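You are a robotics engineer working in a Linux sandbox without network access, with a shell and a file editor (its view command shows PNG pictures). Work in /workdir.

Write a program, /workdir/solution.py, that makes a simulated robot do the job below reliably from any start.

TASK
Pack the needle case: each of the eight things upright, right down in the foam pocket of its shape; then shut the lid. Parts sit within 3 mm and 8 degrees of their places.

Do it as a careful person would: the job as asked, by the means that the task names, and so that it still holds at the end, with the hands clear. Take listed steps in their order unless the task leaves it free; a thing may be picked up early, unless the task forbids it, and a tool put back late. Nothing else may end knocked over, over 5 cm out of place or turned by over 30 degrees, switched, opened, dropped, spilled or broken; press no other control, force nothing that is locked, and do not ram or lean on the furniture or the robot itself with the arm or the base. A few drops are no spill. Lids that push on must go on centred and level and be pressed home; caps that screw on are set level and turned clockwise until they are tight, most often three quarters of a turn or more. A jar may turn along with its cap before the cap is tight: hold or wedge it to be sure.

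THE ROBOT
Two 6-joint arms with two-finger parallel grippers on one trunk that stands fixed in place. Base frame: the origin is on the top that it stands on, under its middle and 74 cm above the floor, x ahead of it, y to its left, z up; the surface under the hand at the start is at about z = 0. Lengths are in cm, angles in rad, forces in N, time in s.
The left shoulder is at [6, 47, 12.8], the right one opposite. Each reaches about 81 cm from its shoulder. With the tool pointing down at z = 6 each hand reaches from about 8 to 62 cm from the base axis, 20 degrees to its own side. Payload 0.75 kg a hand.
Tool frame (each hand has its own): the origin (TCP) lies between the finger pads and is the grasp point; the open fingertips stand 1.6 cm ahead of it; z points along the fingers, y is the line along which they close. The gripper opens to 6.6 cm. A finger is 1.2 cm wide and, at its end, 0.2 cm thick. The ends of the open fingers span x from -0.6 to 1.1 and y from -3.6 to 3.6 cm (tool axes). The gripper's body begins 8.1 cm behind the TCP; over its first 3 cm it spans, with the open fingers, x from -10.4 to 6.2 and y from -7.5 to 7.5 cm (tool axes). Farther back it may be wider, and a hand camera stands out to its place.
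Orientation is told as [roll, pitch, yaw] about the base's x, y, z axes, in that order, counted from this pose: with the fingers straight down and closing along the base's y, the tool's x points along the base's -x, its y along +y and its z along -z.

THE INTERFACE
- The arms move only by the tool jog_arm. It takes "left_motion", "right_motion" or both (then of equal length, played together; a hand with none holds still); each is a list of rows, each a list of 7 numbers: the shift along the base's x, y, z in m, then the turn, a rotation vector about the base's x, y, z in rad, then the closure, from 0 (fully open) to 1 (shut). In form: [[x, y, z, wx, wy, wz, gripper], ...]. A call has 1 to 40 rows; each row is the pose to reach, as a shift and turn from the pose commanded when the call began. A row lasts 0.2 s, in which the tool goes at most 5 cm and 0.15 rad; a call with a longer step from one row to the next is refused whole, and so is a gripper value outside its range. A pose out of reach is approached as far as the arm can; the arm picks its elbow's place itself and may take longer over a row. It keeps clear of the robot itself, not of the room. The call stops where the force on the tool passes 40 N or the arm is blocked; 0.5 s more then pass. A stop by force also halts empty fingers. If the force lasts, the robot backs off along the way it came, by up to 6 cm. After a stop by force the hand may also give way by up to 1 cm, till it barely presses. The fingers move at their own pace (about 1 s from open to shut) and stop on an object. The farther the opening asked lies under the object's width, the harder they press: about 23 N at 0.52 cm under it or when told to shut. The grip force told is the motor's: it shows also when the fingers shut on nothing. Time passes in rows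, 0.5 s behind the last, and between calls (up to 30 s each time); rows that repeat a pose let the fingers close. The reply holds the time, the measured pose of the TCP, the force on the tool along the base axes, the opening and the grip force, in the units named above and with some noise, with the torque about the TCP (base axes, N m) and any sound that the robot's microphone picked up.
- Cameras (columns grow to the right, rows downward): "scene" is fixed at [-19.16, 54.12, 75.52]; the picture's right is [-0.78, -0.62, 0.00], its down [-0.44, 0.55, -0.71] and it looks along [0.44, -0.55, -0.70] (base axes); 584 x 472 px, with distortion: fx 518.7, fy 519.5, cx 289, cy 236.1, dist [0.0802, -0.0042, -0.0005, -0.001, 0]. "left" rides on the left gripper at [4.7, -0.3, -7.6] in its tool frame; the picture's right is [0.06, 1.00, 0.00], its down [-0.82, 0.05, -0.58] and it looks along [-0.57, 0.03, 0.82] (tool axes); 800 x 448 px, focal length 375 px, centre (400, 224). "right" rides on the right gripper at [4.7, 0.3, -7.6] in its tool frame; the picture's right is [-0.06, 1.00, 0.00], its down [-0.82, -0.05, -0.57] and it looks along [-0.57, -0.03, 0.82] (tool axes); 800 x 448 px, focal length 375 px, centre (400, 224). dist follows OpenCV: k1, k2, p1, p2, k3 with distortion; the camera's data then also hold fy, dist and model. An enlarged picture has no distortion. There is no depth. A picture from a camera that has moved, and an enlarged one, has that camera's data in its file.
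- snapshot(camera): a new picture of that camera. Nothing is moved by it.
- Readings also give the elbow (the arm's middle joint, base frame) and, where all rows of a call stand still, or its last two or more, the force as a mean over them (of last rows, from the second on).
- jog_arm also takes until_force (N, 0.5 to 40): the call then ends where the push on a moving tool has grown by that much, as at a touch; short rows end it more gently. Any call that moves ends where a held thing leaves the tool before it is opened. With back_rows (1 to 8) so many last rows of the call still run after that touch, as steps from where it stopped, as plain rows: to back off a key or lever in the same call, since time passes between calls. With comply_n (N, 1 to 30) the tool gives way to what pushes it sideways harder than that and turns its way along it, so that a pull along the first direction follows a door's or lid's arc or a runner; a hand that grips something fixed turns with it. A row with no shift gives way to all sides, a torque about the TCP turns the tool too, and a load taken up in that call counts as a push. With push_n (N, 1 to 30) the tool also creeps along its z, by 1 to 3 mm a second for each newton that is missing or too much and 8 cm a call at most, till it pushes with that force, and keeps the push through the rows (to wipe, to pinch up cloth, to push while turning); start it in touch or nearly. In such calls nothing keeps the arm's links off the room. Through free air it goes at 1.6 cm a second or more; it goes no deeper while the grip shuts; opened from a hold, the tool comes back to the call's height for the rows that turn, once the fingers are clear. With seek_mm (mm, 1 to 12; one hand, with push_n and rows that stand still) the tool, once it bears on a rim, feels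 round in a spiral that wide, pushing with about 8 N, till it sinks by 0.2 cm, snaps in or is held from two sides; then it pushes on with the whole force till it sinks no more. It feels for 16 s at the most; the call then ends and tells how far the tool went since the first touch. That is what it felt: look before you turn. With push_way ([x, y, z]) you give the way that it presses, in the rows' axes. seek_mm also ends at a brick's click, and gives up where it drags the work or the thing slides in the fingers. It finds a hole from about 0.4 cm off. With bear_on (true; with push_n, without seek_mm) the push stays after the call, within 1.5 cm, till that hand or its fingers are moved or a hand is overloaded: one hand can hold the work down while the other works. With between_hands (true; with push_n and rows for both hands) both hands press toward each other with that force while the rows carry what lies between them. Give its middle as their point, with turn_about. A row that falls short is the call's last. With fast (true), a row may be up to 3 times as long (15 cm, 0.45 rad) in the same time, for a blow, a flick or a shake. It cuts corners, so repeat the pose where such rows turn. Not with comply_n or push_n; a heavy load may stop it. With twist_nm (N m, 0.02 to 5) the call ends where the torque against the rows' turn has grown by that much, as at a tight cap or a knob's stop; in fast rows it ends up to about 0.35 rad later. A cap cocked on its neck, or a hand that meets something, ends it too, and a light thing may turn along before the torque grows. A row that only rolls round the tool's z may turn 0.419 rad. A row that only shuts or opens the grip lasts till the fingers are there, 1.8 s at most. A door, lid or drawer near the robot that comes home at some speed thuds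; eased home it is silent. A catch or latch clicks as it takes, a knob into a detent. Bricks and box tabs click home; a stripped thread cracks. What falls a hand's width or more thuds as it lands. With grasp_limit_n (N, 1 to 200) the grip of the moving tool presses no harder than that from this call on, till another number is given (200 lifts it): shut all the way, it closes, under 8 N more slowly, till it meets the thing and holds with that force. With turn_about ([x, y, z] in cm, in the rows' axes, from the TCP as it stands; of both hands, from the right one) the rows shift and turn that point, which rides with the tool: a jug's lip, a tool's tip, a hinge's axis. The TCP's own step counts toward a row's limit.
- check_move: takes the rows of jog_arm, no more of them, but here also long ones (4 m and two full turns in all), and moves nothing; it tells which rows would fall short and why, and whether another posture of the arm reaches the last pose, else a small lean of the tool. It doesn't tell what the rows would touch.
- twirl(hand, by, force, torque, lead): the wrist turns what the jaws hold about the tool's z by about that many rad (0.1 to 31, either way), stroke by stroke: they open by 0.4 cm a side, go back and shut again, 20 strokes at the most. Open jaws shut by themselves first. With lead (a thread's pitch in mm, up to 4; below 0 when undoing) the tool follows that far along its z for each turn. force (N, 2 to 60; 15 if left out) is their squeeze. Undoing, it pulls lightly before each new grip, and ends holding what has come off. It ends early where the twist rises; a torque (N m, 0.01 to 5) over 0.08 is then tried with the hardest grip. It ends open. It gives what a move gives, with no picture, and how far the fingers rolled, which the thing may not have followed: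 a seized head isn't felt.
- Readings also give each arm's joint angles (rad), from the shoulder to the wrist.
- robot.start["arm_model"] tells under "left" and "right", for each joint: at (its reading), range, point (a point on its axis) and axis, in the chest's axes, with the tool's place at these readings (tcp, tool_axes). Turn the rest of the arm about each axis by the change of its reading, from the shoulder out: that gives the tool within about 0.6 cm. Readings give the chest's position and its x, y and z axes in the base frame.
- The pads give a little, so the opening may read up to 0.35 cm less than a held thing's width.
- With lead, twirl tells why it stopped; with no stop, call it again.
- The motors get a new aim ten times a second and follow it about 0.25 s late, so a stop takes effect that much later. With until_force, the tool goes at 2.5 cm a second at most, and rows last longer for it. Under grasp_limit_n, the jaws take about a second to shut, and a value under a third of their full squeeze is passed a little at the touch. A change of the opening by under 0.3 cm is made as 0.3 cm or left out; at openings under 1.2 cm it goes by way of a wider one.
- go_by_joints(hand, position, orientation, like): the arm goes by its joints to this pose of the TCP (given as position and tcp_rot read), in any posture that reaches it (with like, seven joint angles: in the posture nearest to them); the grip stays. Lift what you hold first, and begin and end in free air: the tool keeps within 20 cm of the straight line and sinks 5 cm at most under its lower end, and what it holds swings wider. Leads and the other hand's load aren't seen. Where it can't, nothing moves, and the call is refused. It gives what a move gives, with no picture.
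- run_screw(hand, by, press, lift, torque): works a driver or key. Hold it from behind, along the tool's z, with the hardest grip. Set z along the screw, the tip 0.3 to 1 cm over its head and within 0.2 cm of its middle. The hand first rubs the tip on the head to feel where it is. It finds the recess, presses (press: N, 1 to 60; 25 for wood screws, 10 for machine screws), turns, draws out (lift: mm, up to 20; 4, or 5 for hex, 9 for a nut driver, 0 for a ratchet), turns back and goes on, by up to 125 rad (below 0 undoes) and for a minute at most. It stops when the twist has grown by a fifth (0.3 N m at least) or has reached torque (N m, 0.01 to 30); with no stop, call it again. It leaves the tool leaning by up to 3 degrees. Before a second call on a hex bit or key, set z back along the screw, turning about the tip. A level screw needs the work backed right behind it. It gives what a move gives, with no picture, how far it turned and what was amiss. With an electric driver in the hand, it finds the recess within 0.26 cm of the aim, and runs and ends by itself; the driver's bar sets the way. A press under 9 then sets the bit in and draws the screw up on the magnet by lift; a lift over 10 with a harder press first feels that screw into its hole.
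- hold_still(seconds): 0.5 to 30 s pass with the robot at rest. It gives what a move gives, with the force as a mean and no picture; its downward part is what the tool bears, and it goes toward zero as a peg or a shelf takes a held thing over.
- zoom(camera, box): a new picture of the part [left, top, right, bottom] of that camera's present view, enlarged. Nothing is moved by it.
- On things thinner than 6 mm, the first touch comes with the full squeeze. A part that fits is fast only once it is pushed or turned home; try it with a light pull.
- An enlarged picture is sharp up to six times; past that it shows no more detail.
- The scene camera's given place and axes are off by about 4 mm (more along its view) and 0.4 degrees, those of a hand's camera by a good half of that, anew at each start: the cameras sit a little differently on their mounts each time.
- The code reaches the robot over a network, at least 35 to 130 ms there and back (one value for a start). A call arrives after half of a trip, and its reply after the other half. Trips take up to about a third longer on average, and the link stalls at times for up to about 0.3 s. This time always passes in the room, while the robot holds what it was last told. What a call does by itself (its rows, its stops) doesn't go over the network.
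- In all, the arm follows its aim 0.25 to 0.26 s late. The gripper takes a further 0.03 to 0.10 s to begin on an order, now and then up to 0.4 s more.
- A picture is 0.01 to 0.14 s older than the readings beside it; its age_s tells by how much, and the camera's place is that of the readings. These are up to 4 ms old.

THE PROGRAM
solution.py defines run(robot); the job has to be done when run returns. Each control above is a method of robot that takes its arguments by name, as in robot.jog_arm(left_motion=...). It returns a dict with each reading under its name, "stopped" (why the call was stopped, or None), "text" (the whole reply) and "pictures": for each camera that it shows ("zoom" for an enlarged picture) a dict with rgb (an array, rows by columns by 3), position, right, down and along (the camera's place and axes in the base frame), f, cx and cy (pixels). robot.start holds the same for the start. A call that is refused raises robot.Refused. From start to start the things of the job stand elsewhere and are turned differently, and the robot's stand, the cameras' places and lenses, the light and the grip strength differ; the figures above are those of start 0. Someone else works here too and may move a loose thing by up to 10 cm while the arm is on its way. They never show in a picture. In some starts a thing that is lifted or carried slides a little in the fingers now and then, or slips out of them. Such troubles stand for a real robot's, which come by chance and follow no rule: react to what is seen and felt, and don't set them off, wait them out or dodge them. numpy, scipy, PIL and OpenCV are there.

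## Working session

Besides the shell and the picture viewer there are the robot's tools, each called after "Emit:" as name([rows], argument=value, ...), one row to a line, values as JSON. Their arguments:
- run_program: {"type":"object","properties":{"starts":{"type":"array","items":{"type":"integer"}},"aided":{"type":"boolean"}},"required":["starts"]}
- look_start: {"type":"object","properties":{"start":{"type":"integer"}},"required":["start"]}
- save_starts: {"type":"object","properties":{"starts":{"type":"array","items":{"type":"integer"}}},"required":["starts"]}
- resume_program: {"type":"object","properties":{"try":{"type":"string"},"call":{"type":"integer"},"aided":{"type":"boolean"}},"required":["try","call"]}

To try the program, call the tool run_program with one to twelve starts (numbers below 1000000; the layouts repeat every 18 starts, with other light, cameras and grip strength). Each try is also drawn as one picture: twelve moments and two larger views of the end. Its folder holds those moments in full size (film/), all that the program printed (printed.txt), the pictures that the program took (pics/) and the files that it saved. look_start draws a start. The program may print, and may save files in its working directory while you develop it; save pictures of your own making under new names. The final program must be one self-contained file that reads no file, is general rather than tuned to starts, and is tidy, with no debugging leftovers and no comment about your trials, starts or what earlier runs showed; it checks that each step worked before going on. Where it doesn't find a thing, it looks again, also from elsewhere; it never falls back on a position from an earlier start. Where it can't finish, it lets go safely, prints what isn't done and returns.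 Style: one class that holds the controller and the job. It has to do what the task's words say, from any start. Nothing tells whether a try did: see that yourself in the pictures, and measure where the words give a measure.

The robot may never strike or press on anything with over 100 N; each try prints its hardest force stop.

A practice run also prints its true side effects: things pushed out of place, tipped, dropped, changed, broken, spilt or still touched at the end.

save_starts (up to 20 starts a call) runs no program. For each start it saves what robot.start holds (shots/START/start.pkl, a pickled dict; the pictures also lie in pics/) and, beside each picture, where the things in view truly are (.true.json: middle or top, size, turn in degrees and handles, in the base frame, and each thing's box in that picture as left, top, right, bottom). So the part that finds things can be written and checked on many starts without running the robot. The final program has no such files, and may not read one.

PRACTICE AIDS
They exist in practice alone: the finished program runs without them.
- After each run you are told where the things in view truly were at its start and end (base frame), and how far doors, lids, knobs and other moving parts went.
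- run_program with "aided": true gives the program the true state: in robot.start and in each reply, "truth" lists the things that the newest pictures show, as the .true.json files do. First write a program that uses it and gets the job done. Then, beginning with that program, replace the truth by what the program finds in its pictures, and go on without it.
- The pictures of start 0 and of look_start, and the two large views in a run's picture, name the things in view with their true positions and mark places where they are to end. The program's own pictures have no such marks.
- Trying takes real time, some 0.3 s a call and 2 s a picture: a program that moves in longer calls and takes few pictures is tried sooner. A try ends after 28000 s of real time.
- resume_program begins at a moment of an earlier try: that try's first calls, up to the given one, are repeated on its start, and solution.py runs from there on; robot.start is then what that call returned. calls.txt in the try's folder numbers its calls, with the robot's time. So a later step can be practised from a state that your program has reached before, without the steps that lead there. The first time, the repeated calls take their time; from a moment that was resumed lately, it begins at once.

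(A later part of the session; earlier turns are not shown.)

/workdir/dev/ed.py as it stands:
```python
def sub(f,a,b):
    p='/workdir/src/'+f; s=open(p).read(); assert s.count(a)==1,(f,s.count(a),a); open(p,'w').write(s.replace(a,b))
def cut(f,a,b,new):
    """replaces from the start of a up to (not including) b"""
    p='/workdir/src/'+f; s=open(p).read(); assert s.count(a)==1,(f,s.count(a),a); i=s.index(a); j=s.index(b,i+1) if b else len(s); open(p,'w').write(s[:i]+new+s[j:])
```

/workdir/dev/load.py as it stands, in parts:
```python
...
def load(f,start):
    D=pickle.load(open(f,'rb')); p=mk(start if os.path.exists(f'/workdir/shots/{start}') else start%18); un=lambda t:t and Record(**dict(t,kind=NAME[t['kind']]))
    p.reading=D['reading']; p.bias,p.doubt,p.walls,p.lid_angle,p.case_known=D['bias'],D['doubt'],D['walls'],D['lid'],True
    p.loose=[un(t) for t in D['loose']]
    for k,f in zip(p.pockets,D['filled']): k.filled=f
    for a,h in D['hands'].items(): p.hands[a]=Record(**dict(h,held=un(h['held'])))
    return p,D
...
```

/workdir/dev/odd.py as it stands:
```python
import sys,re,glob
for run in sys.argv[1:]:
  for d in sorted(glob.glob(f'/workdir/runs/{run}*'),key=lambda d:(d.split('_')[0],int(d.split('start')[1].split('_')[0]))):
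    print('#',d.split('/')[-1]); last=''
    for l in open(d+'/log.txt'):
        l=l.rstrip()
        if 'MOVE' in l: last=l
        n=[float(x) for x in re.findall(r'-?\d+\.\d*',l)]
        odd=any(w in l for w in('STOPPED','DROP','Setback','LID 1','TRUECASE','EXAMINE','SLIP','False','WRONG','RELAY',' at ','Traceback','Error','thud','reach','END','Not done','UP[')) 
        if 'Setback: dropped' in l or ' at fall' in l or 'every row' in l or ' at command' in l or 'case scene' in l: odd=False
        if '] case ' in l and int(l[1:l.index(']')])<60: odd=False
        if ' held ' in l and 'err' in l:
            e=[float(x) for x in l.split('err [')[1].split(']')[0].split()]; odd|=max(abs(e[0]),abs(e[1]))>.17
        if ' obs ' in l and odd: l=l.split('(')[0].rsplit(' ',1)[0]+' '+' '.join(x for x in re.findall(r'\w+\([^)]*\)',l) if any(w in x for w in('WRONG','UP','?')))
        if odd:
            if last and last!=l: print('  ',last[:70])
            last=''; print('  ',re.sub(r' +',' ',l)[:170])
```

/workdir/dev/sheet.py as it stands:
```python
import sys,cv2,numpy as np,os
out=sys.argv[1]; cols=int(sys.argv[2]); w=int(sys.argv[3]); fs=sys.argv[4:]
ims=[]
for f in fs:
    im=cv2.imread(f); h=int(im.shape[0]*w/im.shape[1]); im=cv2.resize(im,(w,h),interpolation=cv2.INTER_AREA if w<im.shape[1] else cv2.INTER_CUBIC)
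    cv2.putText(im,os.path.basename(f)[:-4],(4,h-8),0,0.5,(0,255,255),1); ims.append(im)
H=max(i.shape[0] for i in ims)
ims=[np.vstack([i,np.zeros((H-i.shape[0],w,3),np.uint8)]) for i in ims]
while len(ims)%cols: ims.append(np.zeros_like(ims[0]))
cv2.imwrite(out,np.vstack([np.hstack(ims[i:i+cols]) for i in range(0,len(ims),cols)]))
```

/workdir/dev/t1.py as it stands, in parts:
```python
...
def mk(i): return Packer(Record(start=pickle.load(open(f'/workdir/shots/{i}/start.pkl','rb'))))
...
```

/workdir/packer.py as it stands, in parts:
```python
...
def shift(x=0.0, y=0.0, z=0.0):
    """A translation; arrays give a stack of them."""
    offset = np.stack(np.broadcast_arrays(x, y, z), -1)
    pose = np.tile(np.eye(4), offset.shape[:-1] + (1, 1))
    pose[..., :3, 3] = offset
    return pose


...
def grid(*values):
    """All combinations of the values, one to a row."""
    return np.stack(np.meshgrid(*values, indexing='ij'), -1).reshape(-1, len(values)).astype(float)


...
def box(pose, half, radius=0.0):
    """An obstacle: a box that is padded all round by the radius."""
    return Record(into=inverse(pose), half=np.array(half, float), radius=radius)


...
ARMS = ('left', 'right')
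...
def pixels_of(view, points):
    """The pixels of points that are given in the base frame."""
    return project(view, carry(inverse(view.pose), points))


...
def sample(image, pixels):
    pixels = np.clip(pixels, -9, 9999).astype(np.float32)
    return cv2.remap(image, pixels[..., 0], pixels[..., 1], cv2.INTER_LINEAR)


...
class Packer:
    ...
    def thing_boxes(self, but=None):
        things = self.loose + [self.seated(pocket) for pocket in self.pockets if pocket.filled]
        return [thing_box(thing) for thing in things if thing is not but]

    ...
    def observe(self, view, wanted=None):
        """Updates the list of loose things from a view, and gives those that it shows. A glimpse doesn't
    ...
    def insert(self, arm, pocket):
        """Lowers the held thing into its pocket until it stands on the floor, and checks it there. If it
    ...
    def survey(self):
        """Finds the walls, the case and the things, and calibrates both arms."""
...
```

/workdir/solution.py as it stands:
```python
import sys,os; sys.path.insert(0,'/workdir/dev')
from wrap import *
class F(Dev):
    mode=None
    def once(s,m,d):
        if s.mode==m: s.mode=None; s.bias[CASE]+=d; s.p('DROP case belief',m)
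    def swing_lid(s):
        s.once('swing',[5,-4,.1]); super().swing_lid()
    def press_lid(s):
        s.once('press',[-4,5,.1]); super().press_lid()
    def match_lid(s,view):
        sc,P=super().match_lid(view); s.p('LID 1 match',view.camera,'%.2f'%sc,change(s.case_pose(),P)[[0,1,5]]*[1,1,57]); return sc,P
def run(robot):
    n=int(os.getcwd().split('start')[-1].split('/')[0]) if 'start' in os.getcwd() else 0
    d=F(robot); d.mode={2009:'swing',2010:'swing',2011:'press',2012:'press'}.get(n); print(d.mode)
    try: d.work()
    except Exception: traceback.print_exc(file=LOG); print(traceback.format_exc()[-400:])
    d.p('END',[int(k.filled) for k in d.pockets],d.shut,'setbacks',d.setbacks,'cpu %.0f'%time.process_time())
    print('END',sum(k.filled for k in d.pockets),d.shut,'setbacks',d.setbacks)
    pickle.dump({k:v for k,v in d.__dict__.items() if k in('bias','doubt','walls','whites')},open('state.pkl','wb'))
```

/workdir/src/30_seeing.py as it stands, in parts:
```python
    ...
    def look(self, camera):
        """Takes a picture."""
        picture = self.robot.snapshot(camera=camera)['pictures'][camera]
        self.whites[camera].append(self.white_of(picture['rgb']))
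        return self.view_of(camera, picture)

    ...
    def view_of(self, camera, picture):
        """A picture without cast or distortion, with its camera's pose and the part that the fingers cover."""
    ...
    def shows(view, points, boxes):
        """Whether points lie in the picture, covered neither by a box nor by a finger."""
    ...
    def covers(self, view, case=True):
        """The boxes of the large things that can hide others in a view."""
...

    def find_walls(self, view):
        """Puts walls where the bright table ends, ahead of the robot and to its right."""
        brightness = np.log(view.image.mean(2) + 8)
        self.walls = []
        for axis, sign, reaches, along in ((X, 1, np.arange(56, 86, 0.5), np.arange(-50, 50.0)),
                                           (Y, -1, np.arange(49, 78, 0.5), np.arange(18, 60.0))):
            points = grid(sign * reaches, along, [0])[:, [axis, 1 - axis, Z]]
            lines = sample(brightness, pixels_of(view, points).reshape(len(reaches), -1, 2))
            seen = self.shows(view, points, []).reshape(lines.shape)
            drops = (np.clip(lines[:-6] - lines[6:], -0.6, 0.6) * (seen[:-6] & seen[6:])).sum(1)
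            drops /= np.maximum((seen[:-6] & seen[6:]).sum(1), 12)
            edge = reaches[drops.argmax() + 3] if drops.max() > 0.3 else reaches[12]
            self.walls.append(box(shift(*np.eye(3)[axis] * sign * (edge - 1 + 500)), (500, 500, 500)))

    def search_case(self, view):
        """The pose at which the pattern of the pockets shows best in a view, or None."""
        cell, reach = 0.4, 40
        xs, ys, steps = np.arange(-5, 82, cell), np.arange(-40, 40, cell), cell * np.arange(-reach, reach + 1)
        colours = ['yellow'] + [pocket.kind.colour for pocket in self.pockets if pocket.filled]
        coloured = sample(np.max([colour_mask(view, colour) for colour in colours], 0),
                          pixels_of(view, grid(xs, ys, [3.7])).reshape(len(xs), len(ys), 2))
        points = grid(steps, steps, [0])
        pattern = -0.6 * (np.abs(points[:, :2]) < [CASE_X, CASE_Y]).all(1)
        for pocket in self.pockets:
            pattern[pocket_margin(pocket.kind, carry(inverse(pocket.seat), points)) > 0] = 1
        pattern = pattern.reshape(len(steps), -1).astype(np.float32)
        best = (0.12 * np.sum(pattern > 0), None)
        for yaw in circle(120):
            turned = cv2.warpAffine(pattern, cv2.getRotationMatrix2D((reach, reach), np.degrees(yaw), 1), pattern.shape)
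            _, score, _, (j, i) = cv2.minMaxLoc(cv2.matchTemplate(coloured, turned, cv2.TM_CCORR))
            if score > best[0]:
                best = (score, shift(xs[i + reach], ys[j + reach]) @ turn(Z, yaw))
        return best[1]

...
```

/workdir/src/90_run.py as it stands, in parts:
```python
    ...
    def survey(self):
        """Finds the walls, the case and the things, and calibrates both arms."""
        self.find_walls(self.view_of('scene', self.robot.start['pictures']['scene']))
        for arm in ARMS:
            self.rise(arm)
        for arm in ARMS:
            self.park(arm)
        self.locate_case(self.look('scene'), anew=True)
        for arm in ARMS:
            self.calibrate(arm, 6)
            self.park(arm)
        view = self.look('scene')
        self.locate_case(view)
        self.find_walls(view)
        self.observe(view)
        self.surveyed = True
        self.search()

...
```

Emit:
run_program(starts=[2009,2010,2011,2012,2013,2014,2015,2016,2017], aided=true)

```text
start 2009: the program ran to its end; ended at 530 s after 263 calls; force stops 0; side effects: none; picture: runs/037_start2009/film.png
truly, at the start (base frame, cm): needle case middle [34.3, -8.9, 2.3], turned -97.0 degrees; record weight middle [17.7, -27.5, 2.0], turned 95.0 degrees; record centre middle [37.5, 23.6, 1.3], turned -123.0 degrees; record centre middle [19.4, -36.3, 1.3], turned -5.0 degrees; stylus cleaner bottle middle [13.3, 21.8, 2.8], turned 16.0 degrees; record brush middle [27.3, -36.7, 1.7], turned -61.0 degrees; stylus box middle [52.8, 1.5, 1.7], turned -135.0 degrees; stylus box middle [40.3, -40.4, 1.7], turned -151.0 degrees; music drive middle [13.2, -5.1, 2.2], turned 78.0 degrees; needle case lid middle [49.4, -10.8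, 11.6], turned to 110.0 degrees (shut 0.0, open 110.0)
truly, at the end (base frame, cm): needle case middle [34.3, -8.9, 2.3], turned -97.0 degrees; record weight middle [40.3, -0.5, 4.8], turned 129.0 degrees; record centre middle [38.7, -13.8, 4.5], turned 156.0 degrees; record centre middle [39.5, -7.5, 4.5], turned -132.0 degrees; stylus cleaner bottle middle [38.4, -19.3, 4.0], turned -4.0 degrees; record brush middle [33.0, -1.2, 4.3], turned -97.0 degrees; stylus box middle [32.3, -9.0, 4.3], turned -97.0 degrees; music drive middle [31.3, -18.8, 4.0], turned 83.0 degrees; needle case lid middle [49.4, -10.8, 11.6], turned to 110.0 degrees (shut 0.0, open 110.0)
truly, parts that move: needle case lid turns from 0 (shut) to 110 (open) degrees: 110 at the start, 110 to 110 on the way, 110 at the end
swing
END 7 False setbacks 28

start 2010: the program ran to its end; ended at 868 s after 379 calls; force stops 0; side effects: none; picture: runs/037_start2010/film.png
truly, at the start (base frame, cm): needle case middle [24.3, 0.2, 2.3], turned 1.0 degrees; record weight middle [20.6, -29.6, 2.0], turned -54.0 degrees; record centre middle [44.3, 3.9, 1.3], turned 145.0 degrees; record centre middle [34.0, -26.6, 1.3], turned -153.0 degrees; stylus cleaner bottle middle [52.5, 10.3, 2.8], turned -71.0 degrees; record brush middle [15.4, -16.3, 1.7], turned 166.0 degrees; stylus box middle [17.7, 23.2, 1.7], turned -151.0 degrees; stylus box middle [34.9, -32.9, 1.7], turned 108.0 degrees; music drive middle [28.0, 26.5, 2.2], turned 172.0 degrees; needle case lid middle [24.0, 15.4, 11.6], turned to 110.0 degrees (shut 0.0, open 110.0)
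truly, at the end (base frame, cm): needle case middle [24.3, 0.2, 2.3], turned 1.0 degrees; record weight middle [15.2, 5.1, 4.8], turned -107.0 degrees; record centre middle [22.2, 5.0, 4.5], turned -168.0 degrees; record centre middle [28.5, 5.2, 4.5], turned -108.0 degrees; stylus cleaner bottle middle [34.0, 5.6, 4.0], turned -23.0 degrees; record brush middle [17.0, -2.1, 4.3], turned 1.0 degrees; stylus box middle [24.8, -1.9, 4.3], turned 1.0 degrees; stylus box middle [29.7, -1.7, 4.3], turned -179.0 degrees; music drive middle [34.7, -1.4, 4.0], turned -179.0 degrees; needle case lid middle [24.3, 1.5, 7.3], turned to -0.0 degrees (shut 0.0, open 110.0)
truly, parts that move: needle case lid turns from 0 (shut) to 110 (open) degrees: 110 at the start, -0 to 110 on the way, -0 at the end
swing
END 8 True setbacks 1

start 2011: the program ran to its end; ended at 833 s after 374 calls; force stops 0; side effects: none; picture: runs/037_start2011/film.png
truly, at the start (base frame, cm): needle case middle [26.2, -3.0, 2.3], turned -166.0 degrees; record weight middle [16.1, -23.1, 2.0], turned -68.0 degrees; record centre middle [28.5, 17.2, 1.3], turned -33.0 degrees; record centre middle [19.2, -46.0, 1.3], turned -173.0 degrees; stylus cleaner bottle middle [44.5, 29.9, 2.8], turned -99.0 degrees; stylus box middle [26.5, 29.3, 1.7], turned 125.0 degrees; stylus box middle [45.7, -9.1, 1.7], turned -73.0 degrees; music drive middle [15.8, 14.1, 2.2], turned -141.0 degrees; needle case lid middle [29.9, -17.7, 11.6], turned to 110.0 degrees (shut 0.0, open 110.0)
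truly, at the end (base frame, cm): needle case middle [26.2, -3.0, 2.3], turned -166.0 degrees; record centre middle [29.4, -7.4, 4.5], turned -72.0 degrees; record centre middle [23.4, -8.8, 4.5], turned -38.0 degrees; stylus cleaner bottle middle [18.0, -10.5, 4.0], turned -125.0 degrees; record brush middle [32.9, 1.1, 4.3], turned 14.0 degrees; stylus box middle [25.4, -1.1, 4.3], turned 104.0 degrees; stylus box middle [20.5, -2.3, 4.3], turned -78.0 degrees; music drive middle [15.8, -3.7, 4.0], turned -166.0 degrees; needle case lid middle [26.5, -4.2, 7.3], turned to -0.0 degrees (shut 0.0, open 110.0)
truly, parts that move: needle case lid turns from 0 (shut) to 110 (open) degrees: 110 at the start, -0 to 110 on the way, -0 at the end
press
END 8 True setbacks 1

start 2012: the program ran to its end; ended at 972 s after 430 calls; force stops 0; side effects: none; picture: runs/037_start2012/film.png
truly, at the start (base frame, cm): needle case middle [49.9, -2.8, 2.3], turned 5.0 degrees; record weight middle [62.9, -27.4, 2.0], turned -80.0 degrees; record centre middle [49.0, 29.1, 1.3], turned 38.0 degrees; record centre middle [28.6, -31.6, 1.3], turned 20.0 degrees; stylus cleaner bottle middle [31.9, 21.0, 2.8], turned -40.0 degrees; record brush middle [35.2, -28.0, 1.7], turned -77.0 degrees; stylus box middle [46.3, 16.1, 1.7], turned -173.0 degrees; stylus box middle [28.4, -11.9, 1.7], turned -10.0 degrees; music drive middle [23.6, 25.4, 2.2], turned -175.0 degrees; needle case lid middle [48.5, 12.3, 11.6], turned to 110.0 degrees (shut 0.0, open 110.0)
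truly, at the end (base frame, cm): needle case middle [49.9, -2.8, 2.3], turned 5.0 degrees; record weight middle [40.5, 1.3, 4.8], turned -71.0 degrees; record centre middle [47.5, 1.9, 4.5], turned 31.0 degrees; record centre middle [53.7, 2.4, 4.5], turned 97.0 degrees; stylus cleaner bottle middle [59.1, 3.3, 4.0], turned -45.0 degrees; stylus box middle [50.5, -5.0, 4.3], turned -85.0 degrees; stylus box middle [55.5, -4.4, 4.3], turned 5.0 degrees; music drive middle [60.3, -3.7, 4.0], turned -175.0 degrees
truly, parts that move: needle case lid turns from 0 (shut) to 110 (open) degrees: 110 at the start, -0 to 110 on the way, -0 at the end
press
END 8 True setbacks 1

start 2013: the program ran to its end; ended at 799 s after 363 calls; force stops 0; side effects: none; picture: runs/037_start2013/film.png
truly, at the start (base frame, cm): needle case middle [36.9, -6.8, 2.3], turned 16.0 degrees; record weight middle [40.2, -37.6, 2.0], turned 64.0 degrees; record centre middle [36.3, 23.8, 1.3], turned -7.0 degrees; record centre middle [7.6, -28.6, 1.3], turned 36.0 degrees; stylus cleaner bottle middle [46.2, 32.2, 2.8], turned -146.0 degrees; record brush middle [45.9, -25.5, 1.7], turned 65.0 degrees; stylus box middle [27.8, 15.5, 1.7], turned 168.0 degrees; music drive middle [14.8, 16.2, 2.2], turned 107.0 degrees; needle case lid middle [32.8, 7.8, 11.6], turned to 110.0 degrees (shut 0.0, open 110.0)
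truly, at the end (base frame, cm): needle case middle [36.9, -6.8, 2.3], turned 16.0 degrees; record weight middle [27.0, -4.4, 4.8], turned 19.0 degrees; record centre middle [33.6, -2.5, 4.5], turned -52.0 degrees; record centre middle [39.6, -1.0, 4.5], turned -111.0 degrees; stylus cleaner bottle middle [45.0, 0.9, 4.0], turned -40.0 degrees; record brush middle [30.4, -10.9, 4.3], turned 16.0 degrees; stylus box middle [38.0, -8.7, 4.3], turned 106.0 degrees; stylus box middle [42.8, -7.2, 4.3], turned -164.0 degrees; music drive middle [47.4, -5.7, 4.0], turned -164.0 degrees; needle case lid middle [36.6, -5.6, 7.3], turned to -0.0 degrees (shut 0.0, open 110.0)
truly, parts that move: needle case lid turns from 0 (shut) to 110 (open) degrees: 110 at the start, -0 to 110 on the way, -0 at the end
None
END 8 True setbacks 0

start 2014: the program ran to its end; ended at 818 s after 376 calls; force stops 0; side effects: none; picture: runs/037_start2014/film.png
truly, at the start (base frame, cm): needle case middle [39.1, 5.0, 2.3], turned -167.0 degrees; record weight middle [50.6, -20.3, 2.0], turned 140.0 degrees; record centre middle [36.4, 23.8, 1.3], turned -70.0 degrees; record centre middle [13.5, -22.3, 1.3], turned -77.0 degrees; stylus cleaner bottle middle [21.4, 24.1, 2.8], turned 48.0 degrees; record brush middle [19.7, -11.1, 1.7], turned -108.0 degrees; stylus box middle [20.8, 33.7, 1.7], turned 143.0 degrees; stylus box middle [27.7, -17.8, 1.7], turned -123.0 degrees; music drive middle [21.1, 16.0, 2.2], turned 0.0 degrees; needle case lid middle [42.4, -9.8, 11.6], turned to 110.0 degrees (shut 0.0, open 110.0)
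truly, at the end (base frame, cm): needle case middle [39.1, 5.0, 2.3], turned -167.0 degrees; record weight middle [48.9, 2.3, 4.8], turned 39.0 degrees; record centre middle [42.1, 0.6, 4.5], turned -86.0 degrees; record centre middle [36.0, -0.7, 4.5], turned -55.0 degrees; stylus cleaner bottle middle [30.6, -2.1, 4.0], turned 20.0 degrees; record brush middle [45.7, 8.9, 4.3], turned 13.0 degrees; stylus box middle [38.3, 6.9, 4.3], turned 103.0 degrees; stylus box middle [33.4, 6.0, 4.3], turned 103.0 degrees; music drive middle [28.7, 4.5, 4.0], turned 13.0 degrees; needle case lid middle [39.3, 3.8, 7.3], turned to -0.0 degrees (shut 0.0, open 110.0)
truly, parts that move: needle case lid turns from 0 (shut) to 110 (open) degrees: 110 at the start, -0 to 110 on the way, -0 at the end
None
END 8 True setbacks 0

start 2015: the program ran to its end; ended at 771 s after 356 calls; force stops 0; side effects: none; picture: runs/037_start2015/film.png
truly, at the start (base frame, cm): needle case middle [47.1, -2.3, 2.3], turned -25.0 degrees; record weight middle [22.7, -29.4, 2.0], turned 121.0 degrees; record centre middle [37.3, 35.3, 1.3], turned -146.0 degrees; record centre middle [25.7, -47.3, 1.3], turned 50.0 degrees; stylus cleaner bottle middle [19.6, 4.3, 2.8], turned 27.0 degrees; record brush middle [49.8, -40.2, 1.7], turned 63.0 degrees; stylus box middle [30.8, 20.3, 1.7], turned 130.0 degrees; stylus box middle [36.2, -28.8, 1.7], turned 163.0 degrees; music drive middle [18.5, -10.1, 2.2], turned 69.0 degrees; needle case lid middle [53.4, 11.5, 11.6], turned to 110.0 degrees (shut 0.0, open 110.0)
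truly, at the end (base frame, cm): needle case middle [47.1, -2.3, 2.3], turned -25.0 degrees; record centre middle [53.1, 0.5, 4.5], turned -20.0 degrees; stylus cleaner bottle middle [58.2, -1.6, 4.0], turned 46.0 degrees; record brush middle [39.5, -1.4, 4.3], turned -25.0 degrees; stylus box middle [46.7, -4.3, 4.3], turned 65.0 degrees; stylus box middle [51.2, -6.3, 4.3], turned 155.0 degrees; music drive middle [55.8, -8.2, 4.0], turned 156.0 degrees
truly, parts that move: needle case lid turns from 0 (shut) to 110 (open) degrees: 110 at the start, -0 to 110 on the way, -0 at the end
None
END 8 True setbacks 0

start 2016: the program ran to its end; ended at 660 s after 322 calls; force stops 0; side effects: none; picture: runs/037_start2016/film.png
truly, at the start (base frame, cm): needle case middle [28.6, 2.3, 2.3], turned 8.0 degrees; record weight middle [27.2, -27.0, 2.0], turned -143.0 degrees; record centre middle [13.9, 31.0, 1.3], turned 77.0 degrees; record centre middle [52.8, -32.4, 1.3], turned 29.0 degrees; stylus cleaner bottle middle [10.1, 17.2, 2.8], turned -143.0 degrees; record brush middle [12.3, -16.1, 1.7], turned -110.0 degrees; stylus box middle [20.6, 26.5, 1.7], turned 18.0 degrees; stylus box middle [27.5, -46.2, 1.7], turned -157.0 degrees; music drive middle [9.6, 3.6, 2.2], turned 170.0 degrees; needle case lid middle [26.5, 17.3, 11.6], turned to 110.0 degrees (shut 0.0, open 110.0)
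truly, at the end (base frame, cm): needle case middle [28.6, 2.3, 2.3], turned 8.0 degrees; record centre middle [32.1, 7.6, 4.5], turned 69.0 degrees; record centre middle [26.0, 6.9, 4.5], turned 36.0 degrees; stylus cleaner bottle middle [37.7, 8.8, 4.0], turned -104.0 degrees; stylus box middle [29.3, 0.2, 4.3], turned 98.0 degrees; stylus box middle [34.3, 1.0, 4.3], turned -172.0 degrees; music drive middle [39.0, 2.0, 4.0], turned -172.0 degrees; needle case lid middle [28.4, 3.5, 7.3], turned to -0.0 degrees (shut 0.0, open 110.0)
truly, parts that move: needle case lid turns from 0 (shut) to 110 (open) degrees: 110 at the start, -0 to 110 on the way, -0 at the end
None
END 8 True setbacks 0

start 2017: the program ran to its end; ended at 1615 s after 650 calls; force stops 0; side effects: none; picture: runs/037_start2017/film.png
truly, at the start (base frame, cm): needle case middle [33.1, -2.3, 2.3], turned -89.0 degrees; record weight middle [27.2, -22.3, 2.0], turned 57.0 degrees; record centre middle [35.5, 35.5, 1.3], turned 64.0 degrees; record centre middle [28.5, -38.1, 1.3], turned 25.0 degrees; stylus cleaner bottle middle [18.7, 14.4, 2.8], turned 114.0 degrees; record brush middle [47.6, -24.0, 1.7], turned 16.0 degrees; stylus box middle [58.0, 18.2, 1.7], turned 25.0 degrees; stylus box middle [45.8, -38.9, 1.7], turned -32.0 degrees; music drive middle [50.6, 7.9, 2.2], turned -178.0 degrees; needle case lid middle [48.3, -1.9, 11.6], turned to 110.0 degrees (shut 0.0, open 110.0)
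truly, at the end (base frame, cm): needle case middle [33.1, -2.3, 2.3], turned -89.0 degrees; record centre middle [38.1, -6.3, 4.5], turned -15.0 degrees; stylus cleaner bottle middle [38.6, -11.9, 4.0], turned 92.0 degrees; stylus box middle [31.2, -7.8, 4.3], turned 91.0 degrees; music drive middle [31.6, -12.5, 4.0], turned 91.0 degrees; needle case lid middle [34.4, -2.2, 7.3], turned to -0.0 degrees (shut 0.0, open 110.0)
truly, parts that move: needle case lid turns from 0 (shut) to 110 (open) degrees: 110 at the start, -0 to 110 on the way, -0 at the end
None
END 8 True setbacks 8
```

```bash
cd /workdir; python3 dev/odd.py 037 | uniq -c -f1 | cut -c7-190 | awk '/^. ?# /{n=0} {if(n++<45)print}' | head -150
```

```text
1 # 037_start2009
1    [234] === MOVE drive right 2.6 direct w 1.6 lean 5
1    [262] at next_move < advance
1    Setback: no thing can be taken to its pocket.
1    [262] at next_move < advance
1    Setback: no thing can be taken to its pocket.
1    [262] at next_move < advance
1    Setback: no thing can be taken to its pocket.
1    [262] at next_move < advance
1    Setback: no thing can be taken to its pocket.
1    [262] at next_move < advance
1    Setback: no thing can be taken to its pocket.
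1    [262] at next_move < advance
1    Setback: no thing can be taken to its pocket.
1    [262] at next_move < advance
1    Setback: no thing can be taken to its pocket.
1    Not done: the stylus box is not packed; the lid is not shut.
1    [263] END [1, 1, 1, 1, 1, 1, 0, 1] False setbacks 28 cpu 32
1 # 037_start2010
1    [134] === MOVE box left 5.8 direct w 3.2 lean 30
1    [156] held box SLIP 0.71/83/0.39 0.77/179/0.84 d [ 0.33 0.01 0.38 -1.64] err [-0.05 -0.04 -0.03] tilt 1.3 vs 1
1    [192] === MOVE brush right 3.2 direct w 2.2 lean 5
1    [204] STOPPED stopped in row 8 (right hand): the held thing left the tool; the commanded pose is now the
1    Setback: the right arm did not finish its move (stopped in row 8 (right hand): the held thing left the tool).
1    [208] obs right brush(15.6,-15.6 0.81/0.9? err1.4 WRONG90)
1    [221] EXAMINE brush(16.5,-14.8 0.93/1.0 UP[ 0. -1. -0.] err0.2) 1.027-0.00 1.006-0.00 1.006-0.00 0.991-0.00 0.991-0.00
1    [221] === MOVE brush right 23.5 RELAY [ 41.15 -20.63 4.2 ] [-1. 0.02 0. ] w 3.4 lean 90
1    [226] obs right brush(16.6,-14.8 0.95/0.9 UP[-0. -1. -0.] err0.2)
1    [237] held brush SLIP 0.79/75/0.39 0.83/155/0.81 d [-0.2 0.08 0.74 -3.05] err [ 0.05 0. -0.06] tilt 89.8 vs 90
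1    [242] === MOVE brush right 8.4 direct w 2.2 lean 35
1    [250] obs right brush(39.6,-20.7 0.93/0.8 UP[-1. 0. 0.] err0.5)
1    [261] held brush SLIP 0.85/40/0.42 0.88/91/0.91 d [-0.35 -0. 0.28 -4.5 ] err [-0.01 -0.04 -0.01] tilt 4.8 vs 5
1    [303] === MOVE weight right 2.1 direct w 2.4 lean 0
1    [361] DROP case belief swing
1    [365] LID 101.5
1    [370] LID 1 match scene 0.95 [-4.96 4.01 -5.13]
1    [379] END [1, 1, 1, 1, 1, 1, 1, 1] True setbacks 1 cpu 63
1 # 037_start2011
1    [47] === MOVE brush right 3.6 direct w 2.2 lean 0
1    [64] held brush SLIP 0.72/54/0.56 0.73/79/0.81 d [-0.06 -0.12 0.05 -2.06] err [ 0.1 -0.02 -0.18] tilt 2.5 vs 0
1    [70] press 0.0 False 3 [-0.11 -0.01 0.28]
1    [74] held brush SLIP 0.73/61/0.62 0.73/79/0.81 d [-0. -0.01 -0.02 3.7 ] err [ 0.03 -0.05 -0.09] tilt 3.9 vs 6
1    [138] === MOVE box right 10.1 direct w 3.2 lean 5
1    [167] press 1.0 False 3 [-0.1 0.29 1.59]
1    [171] held box SLIP 0.80/145/0.60 0.80/190/0.79 d [-0.01 0.05 -0.03 0.72] err [0.06 0.06 0.11] tilt 1.3 vs 1
1    [217] === MOVE drive left 2.6 direct w 1.6 lean 5
1    [235] held drive SLIP 0.93/79/0.65 0.92/101/0.83 d [0.05 0.05 0.46 0.27] err [-0.01 -0.01 -0.05] tilt 0.5 vs 0
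1    [280] === MOVE bottle left 1.6 direct w 1.6 lean 15
1    [352] LID 1 match scene 0.91 [ 0.36 -0.22 0. ]
1    [352] DROP case belief press
1    [359] at press_lid < press_lid < shut_lid < advance
1    Setback: the catch of the lid does not take.
1    [364] LID 1 match scene 0.90 [ 4.2 -5.23 -6.84]
1    [369] LID 1.7
1    [374] END [1, 1, 1, 1, 1, 1, 1, 1] True setbacks 1 cpu 53
1 # 037_start2012
1    [47] === MOVE drive left 17.3 RELAY [24.58 2.06 0. ] [0. 0. 1.] w 1.6 lean 5
1    [67] === MOVE drive right 10.2 direct w 5.8 lean 45
1    [83] held drive SLIP 0.83/33/0.29 0.87/88/0.88 d [ 0.36 0.01 0.45 -1.04] err [ 0.06 -0.06 0.02] tilt 1.1 vs 1
1    [96] === MOVE bottle right 7.4 direct w 1.6 lean 50
1    [128] press 0.0 False 3 [0.14 0.17 0.43]
1    [204] === MOVE box left 15.7 RELAY [23.78 12.32 0. ] [0. 0. 1.] w 3.2 lean 45
1    [320] === MOVE brush right 3.4 direct w 2.2 lean 5
1    [323] at take < advance
1    Setback: the record brush is not where it was.
1    [340] EXAMINE brush(35.6,-27.9 0.88/1.0 err0.4) 1.002-0.00 0.980-0.00 0.980-0.00 0.965-0.00 0.965-0.00
1    [340] === MOVE brush right 4.1 direct w 2.2 lean 10
1    [413] LID 1 match scene 0.94 [0.3 0.03 1.71]
1    [413] DROP case belief press
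1    [421] LID 1.9
1    [424] LID 1.7
1    [430] END [1, 1, 1, 1, 1, 1, 1, 1] True setbacks 1 cpu 62
1 # 037_start2013
1    [87] === MOVE drive right 4.9 direct w 1.6 lean 30
1    [111] held drive 0.86/75/0.84 0.86/73/0.82 d [-0.03 -0.02 -0.07 -0.05] err [ 0.01 0.18 -0.1 ] tilt 0.5 vs 1
1    [274] === MOVE brush right 3.7 direct w 2.2 lean 5
1    [325] CHECK brush False 0.91 [ 0.01 -0.01 0.56 -1.37 -2.98] true [0.12 0.12 0.3 ] 5
1    [355] LID 1 match scene 0.94 [0. 0. 0.]
1    [358] LID 1.7
1    [363] END [1, 1, 1, 1, 1, 1, 1, 1] True setbacks 0 cpu 60
1 # 037_start2014
1    [77] === MOVE centre left 3.8 direct w 3.8 lean 10
1    [105] press 0.4 False 3 [ 0.13 -0.21 0.87]
1    [109] held centre SLIP 0.90/105/0.67 0.89/134/0.85 d [ 0.01 -0.03 -0.01 -2.86] err [-0.07 0.05 -0.03] tilt 2.8 vs 3
1    [286] === MOVE drive left 3.1 direct w 1.6 lean 5
1    [368] LID 1 match scene 0.94 [0. 0. 0.]
1    [376] END [1, 1, 1, 1, 1, 1, 1, 1] True setbacks 0 cpu 50
1 # 037_start2015
1    [149] === MOVE box right 3.6 direct w 3.2 lean 15
1    [172] press 1.0 False 3 [ 0.03 -0.04 1.3 ]
1    [244] === MOVE brush right 3.3 direct w 2.2 lean 10
1    [261] held brush SLIP 0.80/40/0.41 0.82/81/0.84 d [0.05 0.06 0.72 0.84] err [-0.07 0.03 -0.06] tilt 0.4 vs 1
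1    [273] === MOVE weight right 2.7 direct w 2.4 lean 20
1    [343] LID 1 match scene 0.93 [0. 0. 0.]
1    [348] LID 1.9
1    [350] LID 1.7
1    [356] END [1, 1, 1, 1, 1, 1, 1, 1] True setbacks 0 cpu 55
1 # 037_start2016
1    [99] === MOVE box left 4.8 direct w 3.2 lean 20
1    [106] LID 109.4
1    [108] LID 109.7
1    [110] LID 110.0
1    [250] === MOVE weight right 1.7 direct w 2.4 lean 10
1    [312] LID 1 match scene 0.93 [0. 0. 0.]
1    [322] END [1, 1, 1, 1, 1, 1, 1, 1] True setbacks 0 cpu 43
1 # 037_start2017
1    [174] === MOVE brush right 3.9 direct w 2.2 lean 10
1    [190] held brush SLIP 0.75/46/0.46 0.76/61/0.57 d [-0.05 0.08 0.08 -1.07] err [ 1.19 0.11 -0.07] tilt 1.0 vs 0
1    [201] press 0.0 False 3 [-0.06 0.05 0.43]
1    [205] held brush SLIP 0.73/25/0.25 0.79/72/0.69 d [ -0.48 -0.04 -0.31 -14.74] err [ 0.82 0.05 -0.23] tilt 14.6 vs 13
1    [210] held brush SLIP 0.78/67/0.61 0.86/105/0.87 d [-0.83 -0.1 0.02 1.24] err [-0.1 0.08 -0.04] tilt 1.6 vs 2
1    [273] === MOVE drive left 20.8 RELAY [13.59 0.84 0. ] [0. 0. 1.] w 1.6 lean 65
1    [296] === MOVE drive right 2.6 direct w 1.6 lean 5
1    [314] held drive SLIP 0.91/74/0.61 0.92/96/0.79 d [-0.04 -0.18 -0. 2.36] err [-0.03 -0.09 -0.07] tilt 2.2 vs 1
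1    [358] at swing_lid < swing_lid < shut_lid < advance
1    Setback: no hand can reach behind the lid.
1    [388] at swing_lid < swing_lid < shut_lid < advance
1    Setback: no hand can reach behind the lid.
1    [421] at swing_lid < swing_lid < shut_lid < advance
1    Setback: no hand can reach behind the lid.
1    [456] at swing_lid < swing_lid < shut_lid < advance
1    Setback: no hand can reach behind the lid.
1    [494] at swing_lid < swing_lid < shut_lid < advance
1    Setback: no hand can reach behind the lid.
1    [525] at swing_lid < swing_lid < shut_lid < advance
1    Setback: no hand can reach behind the lid.
1    [554] at swing_lid < swing_lid < shut_lid < advance
1    Setback: no hand can reach behind the lid.
1    [594] at swing_lid < swing_lid < shut_lid < advance
1    Setback: no hand can reach behind the lid.
1    [641] LID 1 match scene 0.90 [ 0.32 -0.28 1.71]
1    [650] END [1, 1, 1, 1, 1, 1, 1, 1] True setbacks 8 cpu 103
```

```bash
cd /workdir; python3 - <<'E'
import pickle,glob,sys
sys.path.insert(0,'.')
rows={}
for d in glob.glob('runs/0[23]*_start*/state.pkl'):
    n=int(d.split('start')[1].split('/')[0]); S=pickle.load(open(d,'rb')); w=S['walls']
    rows.setdefault(n%18,[]).append('%d:%.1f/%.1f'%(n,-w[0].into[0,3]-500,-w[1].into[1,3]+500))
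for k in sorted(rows): print(k,*rows[k])
E
grep -E "^\[3(1|2|3)" runs/037_start2013/log.txt | cut -c1-150;  python3 dev/sheet.py v/a.jpg 2 640 $(ls runs/037_start2009/pics/*scene.png | sed -n 3p) $(ls runs/037_start2017/pics/*scene.png | sed -n 3p)
```

```text
0 2016:60.5/-66.0
1 2017:61.0/-62.0 1009:70.5/-61.0 1171:70.5/-60.5 1009:70.5/-61.0
2 1100:61.0/-60.5 2000:63.0/-61.0
3 2001:65.5/-56.0 1101:67.5/-58.0
4 1048:70.5/-62.0 2002:75.5/-61.5 1048:70.5/-62.0 1102:70.5/-61.5
5 2003:72.0/-62.0
6 2004:67.0/-60.5 1032:67.5/-61.0
7 2005:61.0/-54.0 1051:59.5/-54.0
8 2006:71.0/-60.5
9 2007:70.0/-67.0
10 2008:72.0/-61.0
11 2009:61.0/-65.5
12 2010:70.5/-60.5 1002:70.5/-60.5
13 2011:62.0/-61.0
14 2012:72.5/-60.5
15 2013:66.0/-65.0
16 2014:67.0/-54.0
17 2015:65.5/-65.5
[311] CHECK centre True 0.93 [-0.04  0.02  0.03 -0.98 -0.34] true [0.01 0.14 0.  ] 0
[314] CHECK centre True 0.93 [-0.04  0.   -0.06 -0.78 -0.03] true [-0.01 -0.07  0.  ] 0
[320] CHECK bottle True 0.92 [-0.02 -0.02 -0.11  0.77 -0.57] true [ 0.11 -0.03  0.  ] 0
[325] CHECK brush False 0.91 [ 0.01 -0.01  0.56 -1.37 -2.98] true [0.12 0.12 0.3 ] 5
[333] CHECK brush True 0.97 [ 0.07  0.02  0.19  1.61 -3.41] true [0.12 0.12 0.3 ] 5
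[337] CHECK box True 0.92 [ 0.04 -0.03  0.08  0.16  0.31] true [ 0.13 -0.03  0.  ] 0
```

View /workdir/v/a.jpg

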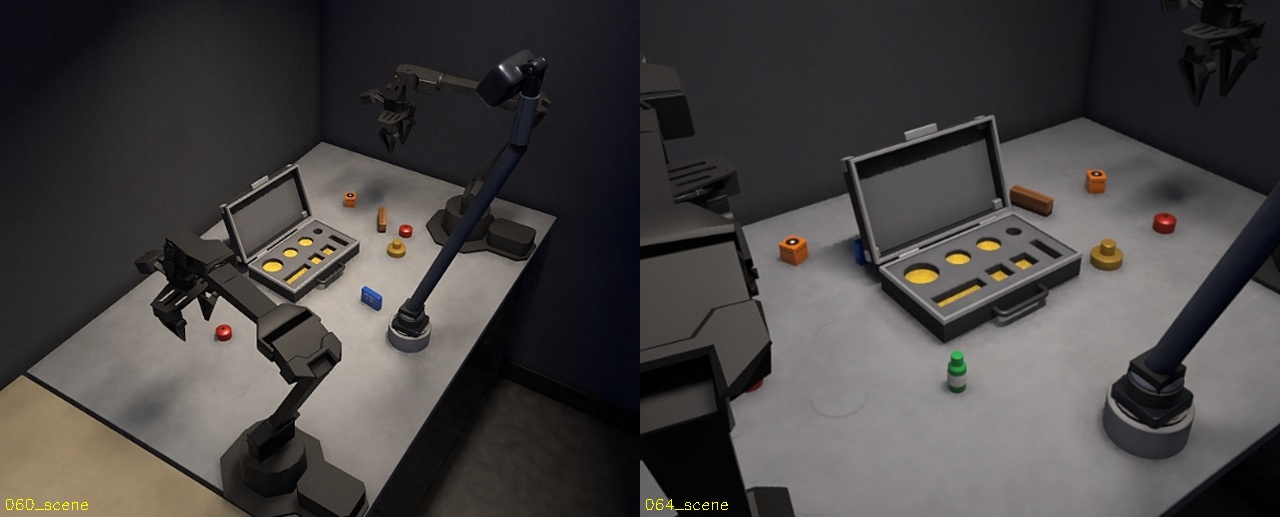

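```bash
cd /workdir; python3 - <<'E'
import sys; sys.path.insert(0,'dev')
from ed import *
cut('30_seeing.py','    def find_walls(self, view):','    def search_case(self, view):','''    def find_walls(self, views):
        """Puts walls where the views show the bright table to end, ahead of the robot and to its right.
        Where they show no end, the wall is taken to be near."""
        self.walls = []
        for axis, sign, reaches, along in ((X, 1, np.arange(54, 86, 0.5), np.arange(-50, 50.0)),
                                           (Y, -1, np.arange(48, 78, 0.5), np.arange(18, 60.0))):
            points = grid(sign * reaches, along, [0])[:, [axis, 1 - axis, Z]]
            drops, counts = np.zeros((2, len(reaches)))
            for view in views:
                lines = sample(np.log(view.image.mean(2) + 8), pixels_of(view, points).reshape(len(reaches), -1, 2))
                seen = self.shows(view, points, self.covers(view) + self.thing_boxes()).reshape(lines.shape)
                for step in (1, 2, 3):
                    near, far = slice(None, -2 * step), slice(2 * step, None)
                    both = seen[near] & seen[far]
                    drops[step:-step] += (np.clip(lines[near] - lines[far], -0.6, 0.6) * both).sum(1)
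                    counts[step:-step] += both.sum(1)
            drops /= np.maximum(counts, 50)
            edge = reaches[drops.argmax() if drops.max() > 0.15 else 14]
            self.walls.append(box(shift(*np.eye(3)[axis] * sign * (edge - 0.7 + 500)), (500, 500, 500)))

''')
sub('90_run.py',"self.find_walls(self.view_of('scene', self.robot.start['pictures']['scene']))\n","self.find_walls([self.view_of('scene', self.robot.start['pictures']['scene'])])\n")
sub('90_run.py','''        self.find_walls(view)
        self.observe(view)
''','''        self.observe(view)
        self.find_walls([view] + [self.look(arm) for arm in ARMS])
''')
E
bash dev/build.sh; cd dev; cat > t13.py <<'E'
from t1 import *
rows={}
for i in list(range(18))+list(range(1000,1180)):
    p=mk(i); v=p.view_of('scene',p.robot.start['pictures']['scene']); p.find_walls([v]); w=p.walls
    rows.setdefault(i%18,[]).append((-w[0].into[0,3]-499.3,-w[1].into[1,3]+499.3))
for k in rows:
    a=np.array(rows[k]); print(k,*np.sort(a[:,0]),'|',*np.sort(-a[:,1]))
E
python3 t13.py | sed 's/\.0\b//g; s/\([0-9]\)\.\([0-9]\)[0-9]*/\1.\2/g'
```

```text
0 61.9 61.9 61.9 62.4 62.4 62.9 62.9 62.9 63.4 63.9 64.4 | 66.4 66.9 67.4 67.4 67.9 67.9 68.4 68.4 68.4 68.4 69.4
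1 68.4 71.9 72.4 72.4 72.9 72.9 73.4 73.4 73.9 74.4 74.4 | 59.4 61.9 61.9 61.9 62.4 62.9 62.9 63.9 63.9 64.4 65.9
2 61.9 61.9 62.4 62.4 62.4 62.4 62.9 62.9 63.4 63.9 64.9 | 54.9 54.9 58.9 61.4 61.4 61.4 62.4 63.4 63.9 64.4 65.4
3 66.4 66.9 66.9 66.9 67.4 67.4 67.4 67.9 67.9 67.9 69.4 | 53.4 55.4 56.9 57.4 57.4 57.9 58.4 58.4 58.4 58.9 58.9
4 71.4 72.4 72.4 72.4 72.4 72.4 72.9 72.9 73.4 73.4 73.4 | 57.9 59.9 61.9 61.9 61.9 62.4 62.9 63.9 63.9 63.9 64.4
5 71.9 71.9 71.9 71.9 71.9 72.4 72.4 72.4 73.4 73.4 73.9 | 54.9 54.9 60.4 61.9 61.9 61.9 62.4 62.4 63.4 63.4 64.4
6 67.4 67.4 67.4 67.4 67.4 67.9 68.4 68.4 68.9 68.9 69.4 | 54.9 61.4 61.9 61.9 61.9 62.4 62.4 62.9 63.4 63.4 63.4
7 61.4 61.4 61.9 61.9 62.4 62.4 62.4 62.4 62.9 63.9 64.4 | 54.4 54.9 54.9 55.4 56.4 56.9 56.9 57.9 58.4 58.4 58.4
8 71.9 71.9 72.4 72.4 72.9 72.9 72.9 73.4 73.4 73.9 73.9 | 60.9 60.9 61.4 61.4 61.9 62.4 62.4 62.4 62.9 64.4 64.4
9 69.9 71.4 71.9 72.4 72.9 73.4 73.4 73.4 73.9 73.9 74.4 | 54.9 54.9 56.4 59.4 59.4 59.9 60.9 61.9 66.4 67.4 72.9
10 69.9 70.9 70.9 70.9 71.4 71.9 72.9 72.9 72.9 73.9 74.4 | 53.4 54.9 60.9 61.4 61.9 61.9 61.9 62.9 63.9 63.9 64.4
11 67.4 67.4 67.4 67.4 67.4 67.9 68.4 68.9 68.9 68.9 71.9 | 54.9 62.9 66.4 66.4 66.9 66.9 67.4 67.9 68.9 68.9 70.4
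12 64.9 70.9 70.9 71.9 72.4 72.4 72.9 73.4 73.9 73.9 73.9 | 61.4 61.4 61.4 61.4 62.4 62.9 62.9 62.9 63.9 63.9 64.9
13 61.4 61.4 62.4 62.4 62.4 62.9 62.9 62.9 62.9 63.4 63.4 | 50.4 60.9 62.4 62.4 62.4 62.4 62.9 62.9 63.4 63.4 63.9
14 71.9 72.4 72.4 72.4 72.4 72.4 72.9 72.9 73.4 73.4 73.4 | 54.9 59.9 60.9 61.4 62.4 62.4 62.4 62.4 62.9 62.9 64.4
15 65.9 66.9 66.9 67.4 67.4 67.4 67.9 68.4 68.9 69.4 69.4 | 54.9 54.9 54.9 64.9 65.9 66.9 67.9 68.4 68.9 69.4 69.4
16 66.4 66.4 66.9 67.4 67.4 67.4 67.9 67.9 68.4 68.4 68.9 | 54.9 54.9 54.9 54.9 59.4 60.9 61.9 62.4 62.4 62.9 63.4
17 65.9 66.9 67.4 67.4 67.4 67.9 67.9 68.4 68.4 68.4 68.4 | 54.9 65.4 65.9 66.4 66.4 66.9 67.4 68.4 68.4 69.4 69.9
```

```bash
cd /workdir; cat > dev/walls.py <<'E'
import sys; sys.path.insert(0,'/workdir/dev')
from wrap import *
class L(Dev):
    pics=False
    def search(s,*a): pass
    def find_walls(s,views):
        out=[]
        for vs in [[v] for v in views]+[views]:
            super().find_walls(vs); w=s.walls; out.append('%.1f/%.1f'%(-w[0].into[0,3]-499.3,w[1].into[1,3]-499.3))
        print(*out)
def run(robot):
    d=L(robot); d.survey()
E
cp dev/walls.py solution.py; grep -n "def " dev/t[2-8].py | head -20; ls dev
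```

```text
dev/t2.py:3:def thingpose(t):
dev/t2.py:5:def world(i):
dev/t7.py:12:def feats(a,j):
dev/t8.py:5:def prep(L):
dev/t8.py:13:def bx(P,c,h,r):
dev/t8.py:15:def cyl(P,rad,top,r):
dev/t8.py:17:def parts(p,B,U,W,arg=False):
D.pkl
G.pkl
__pycache__
base.py
build.sh
crop.py
drop.py
ed.py
fallback_v1.py
faults.py
faults2.py
geom.py
hsv.py
kin.py
l1.py
lid.py
load.py
m1.py
m2.py
m3.py
m4.py
m5.py
m6.py
m7.py
m8.py
odd.py
p1.py
packer_old.py
push.py
shape.py
sheet.py
src_v1
t1.py
t10.py
t11.py
t12.py
t13.py
t2.py
t3.py
t4.py
t5.py
t6.py
t7.py
t8.py
t9.py
walls.py
whole.py
wrap.py
```

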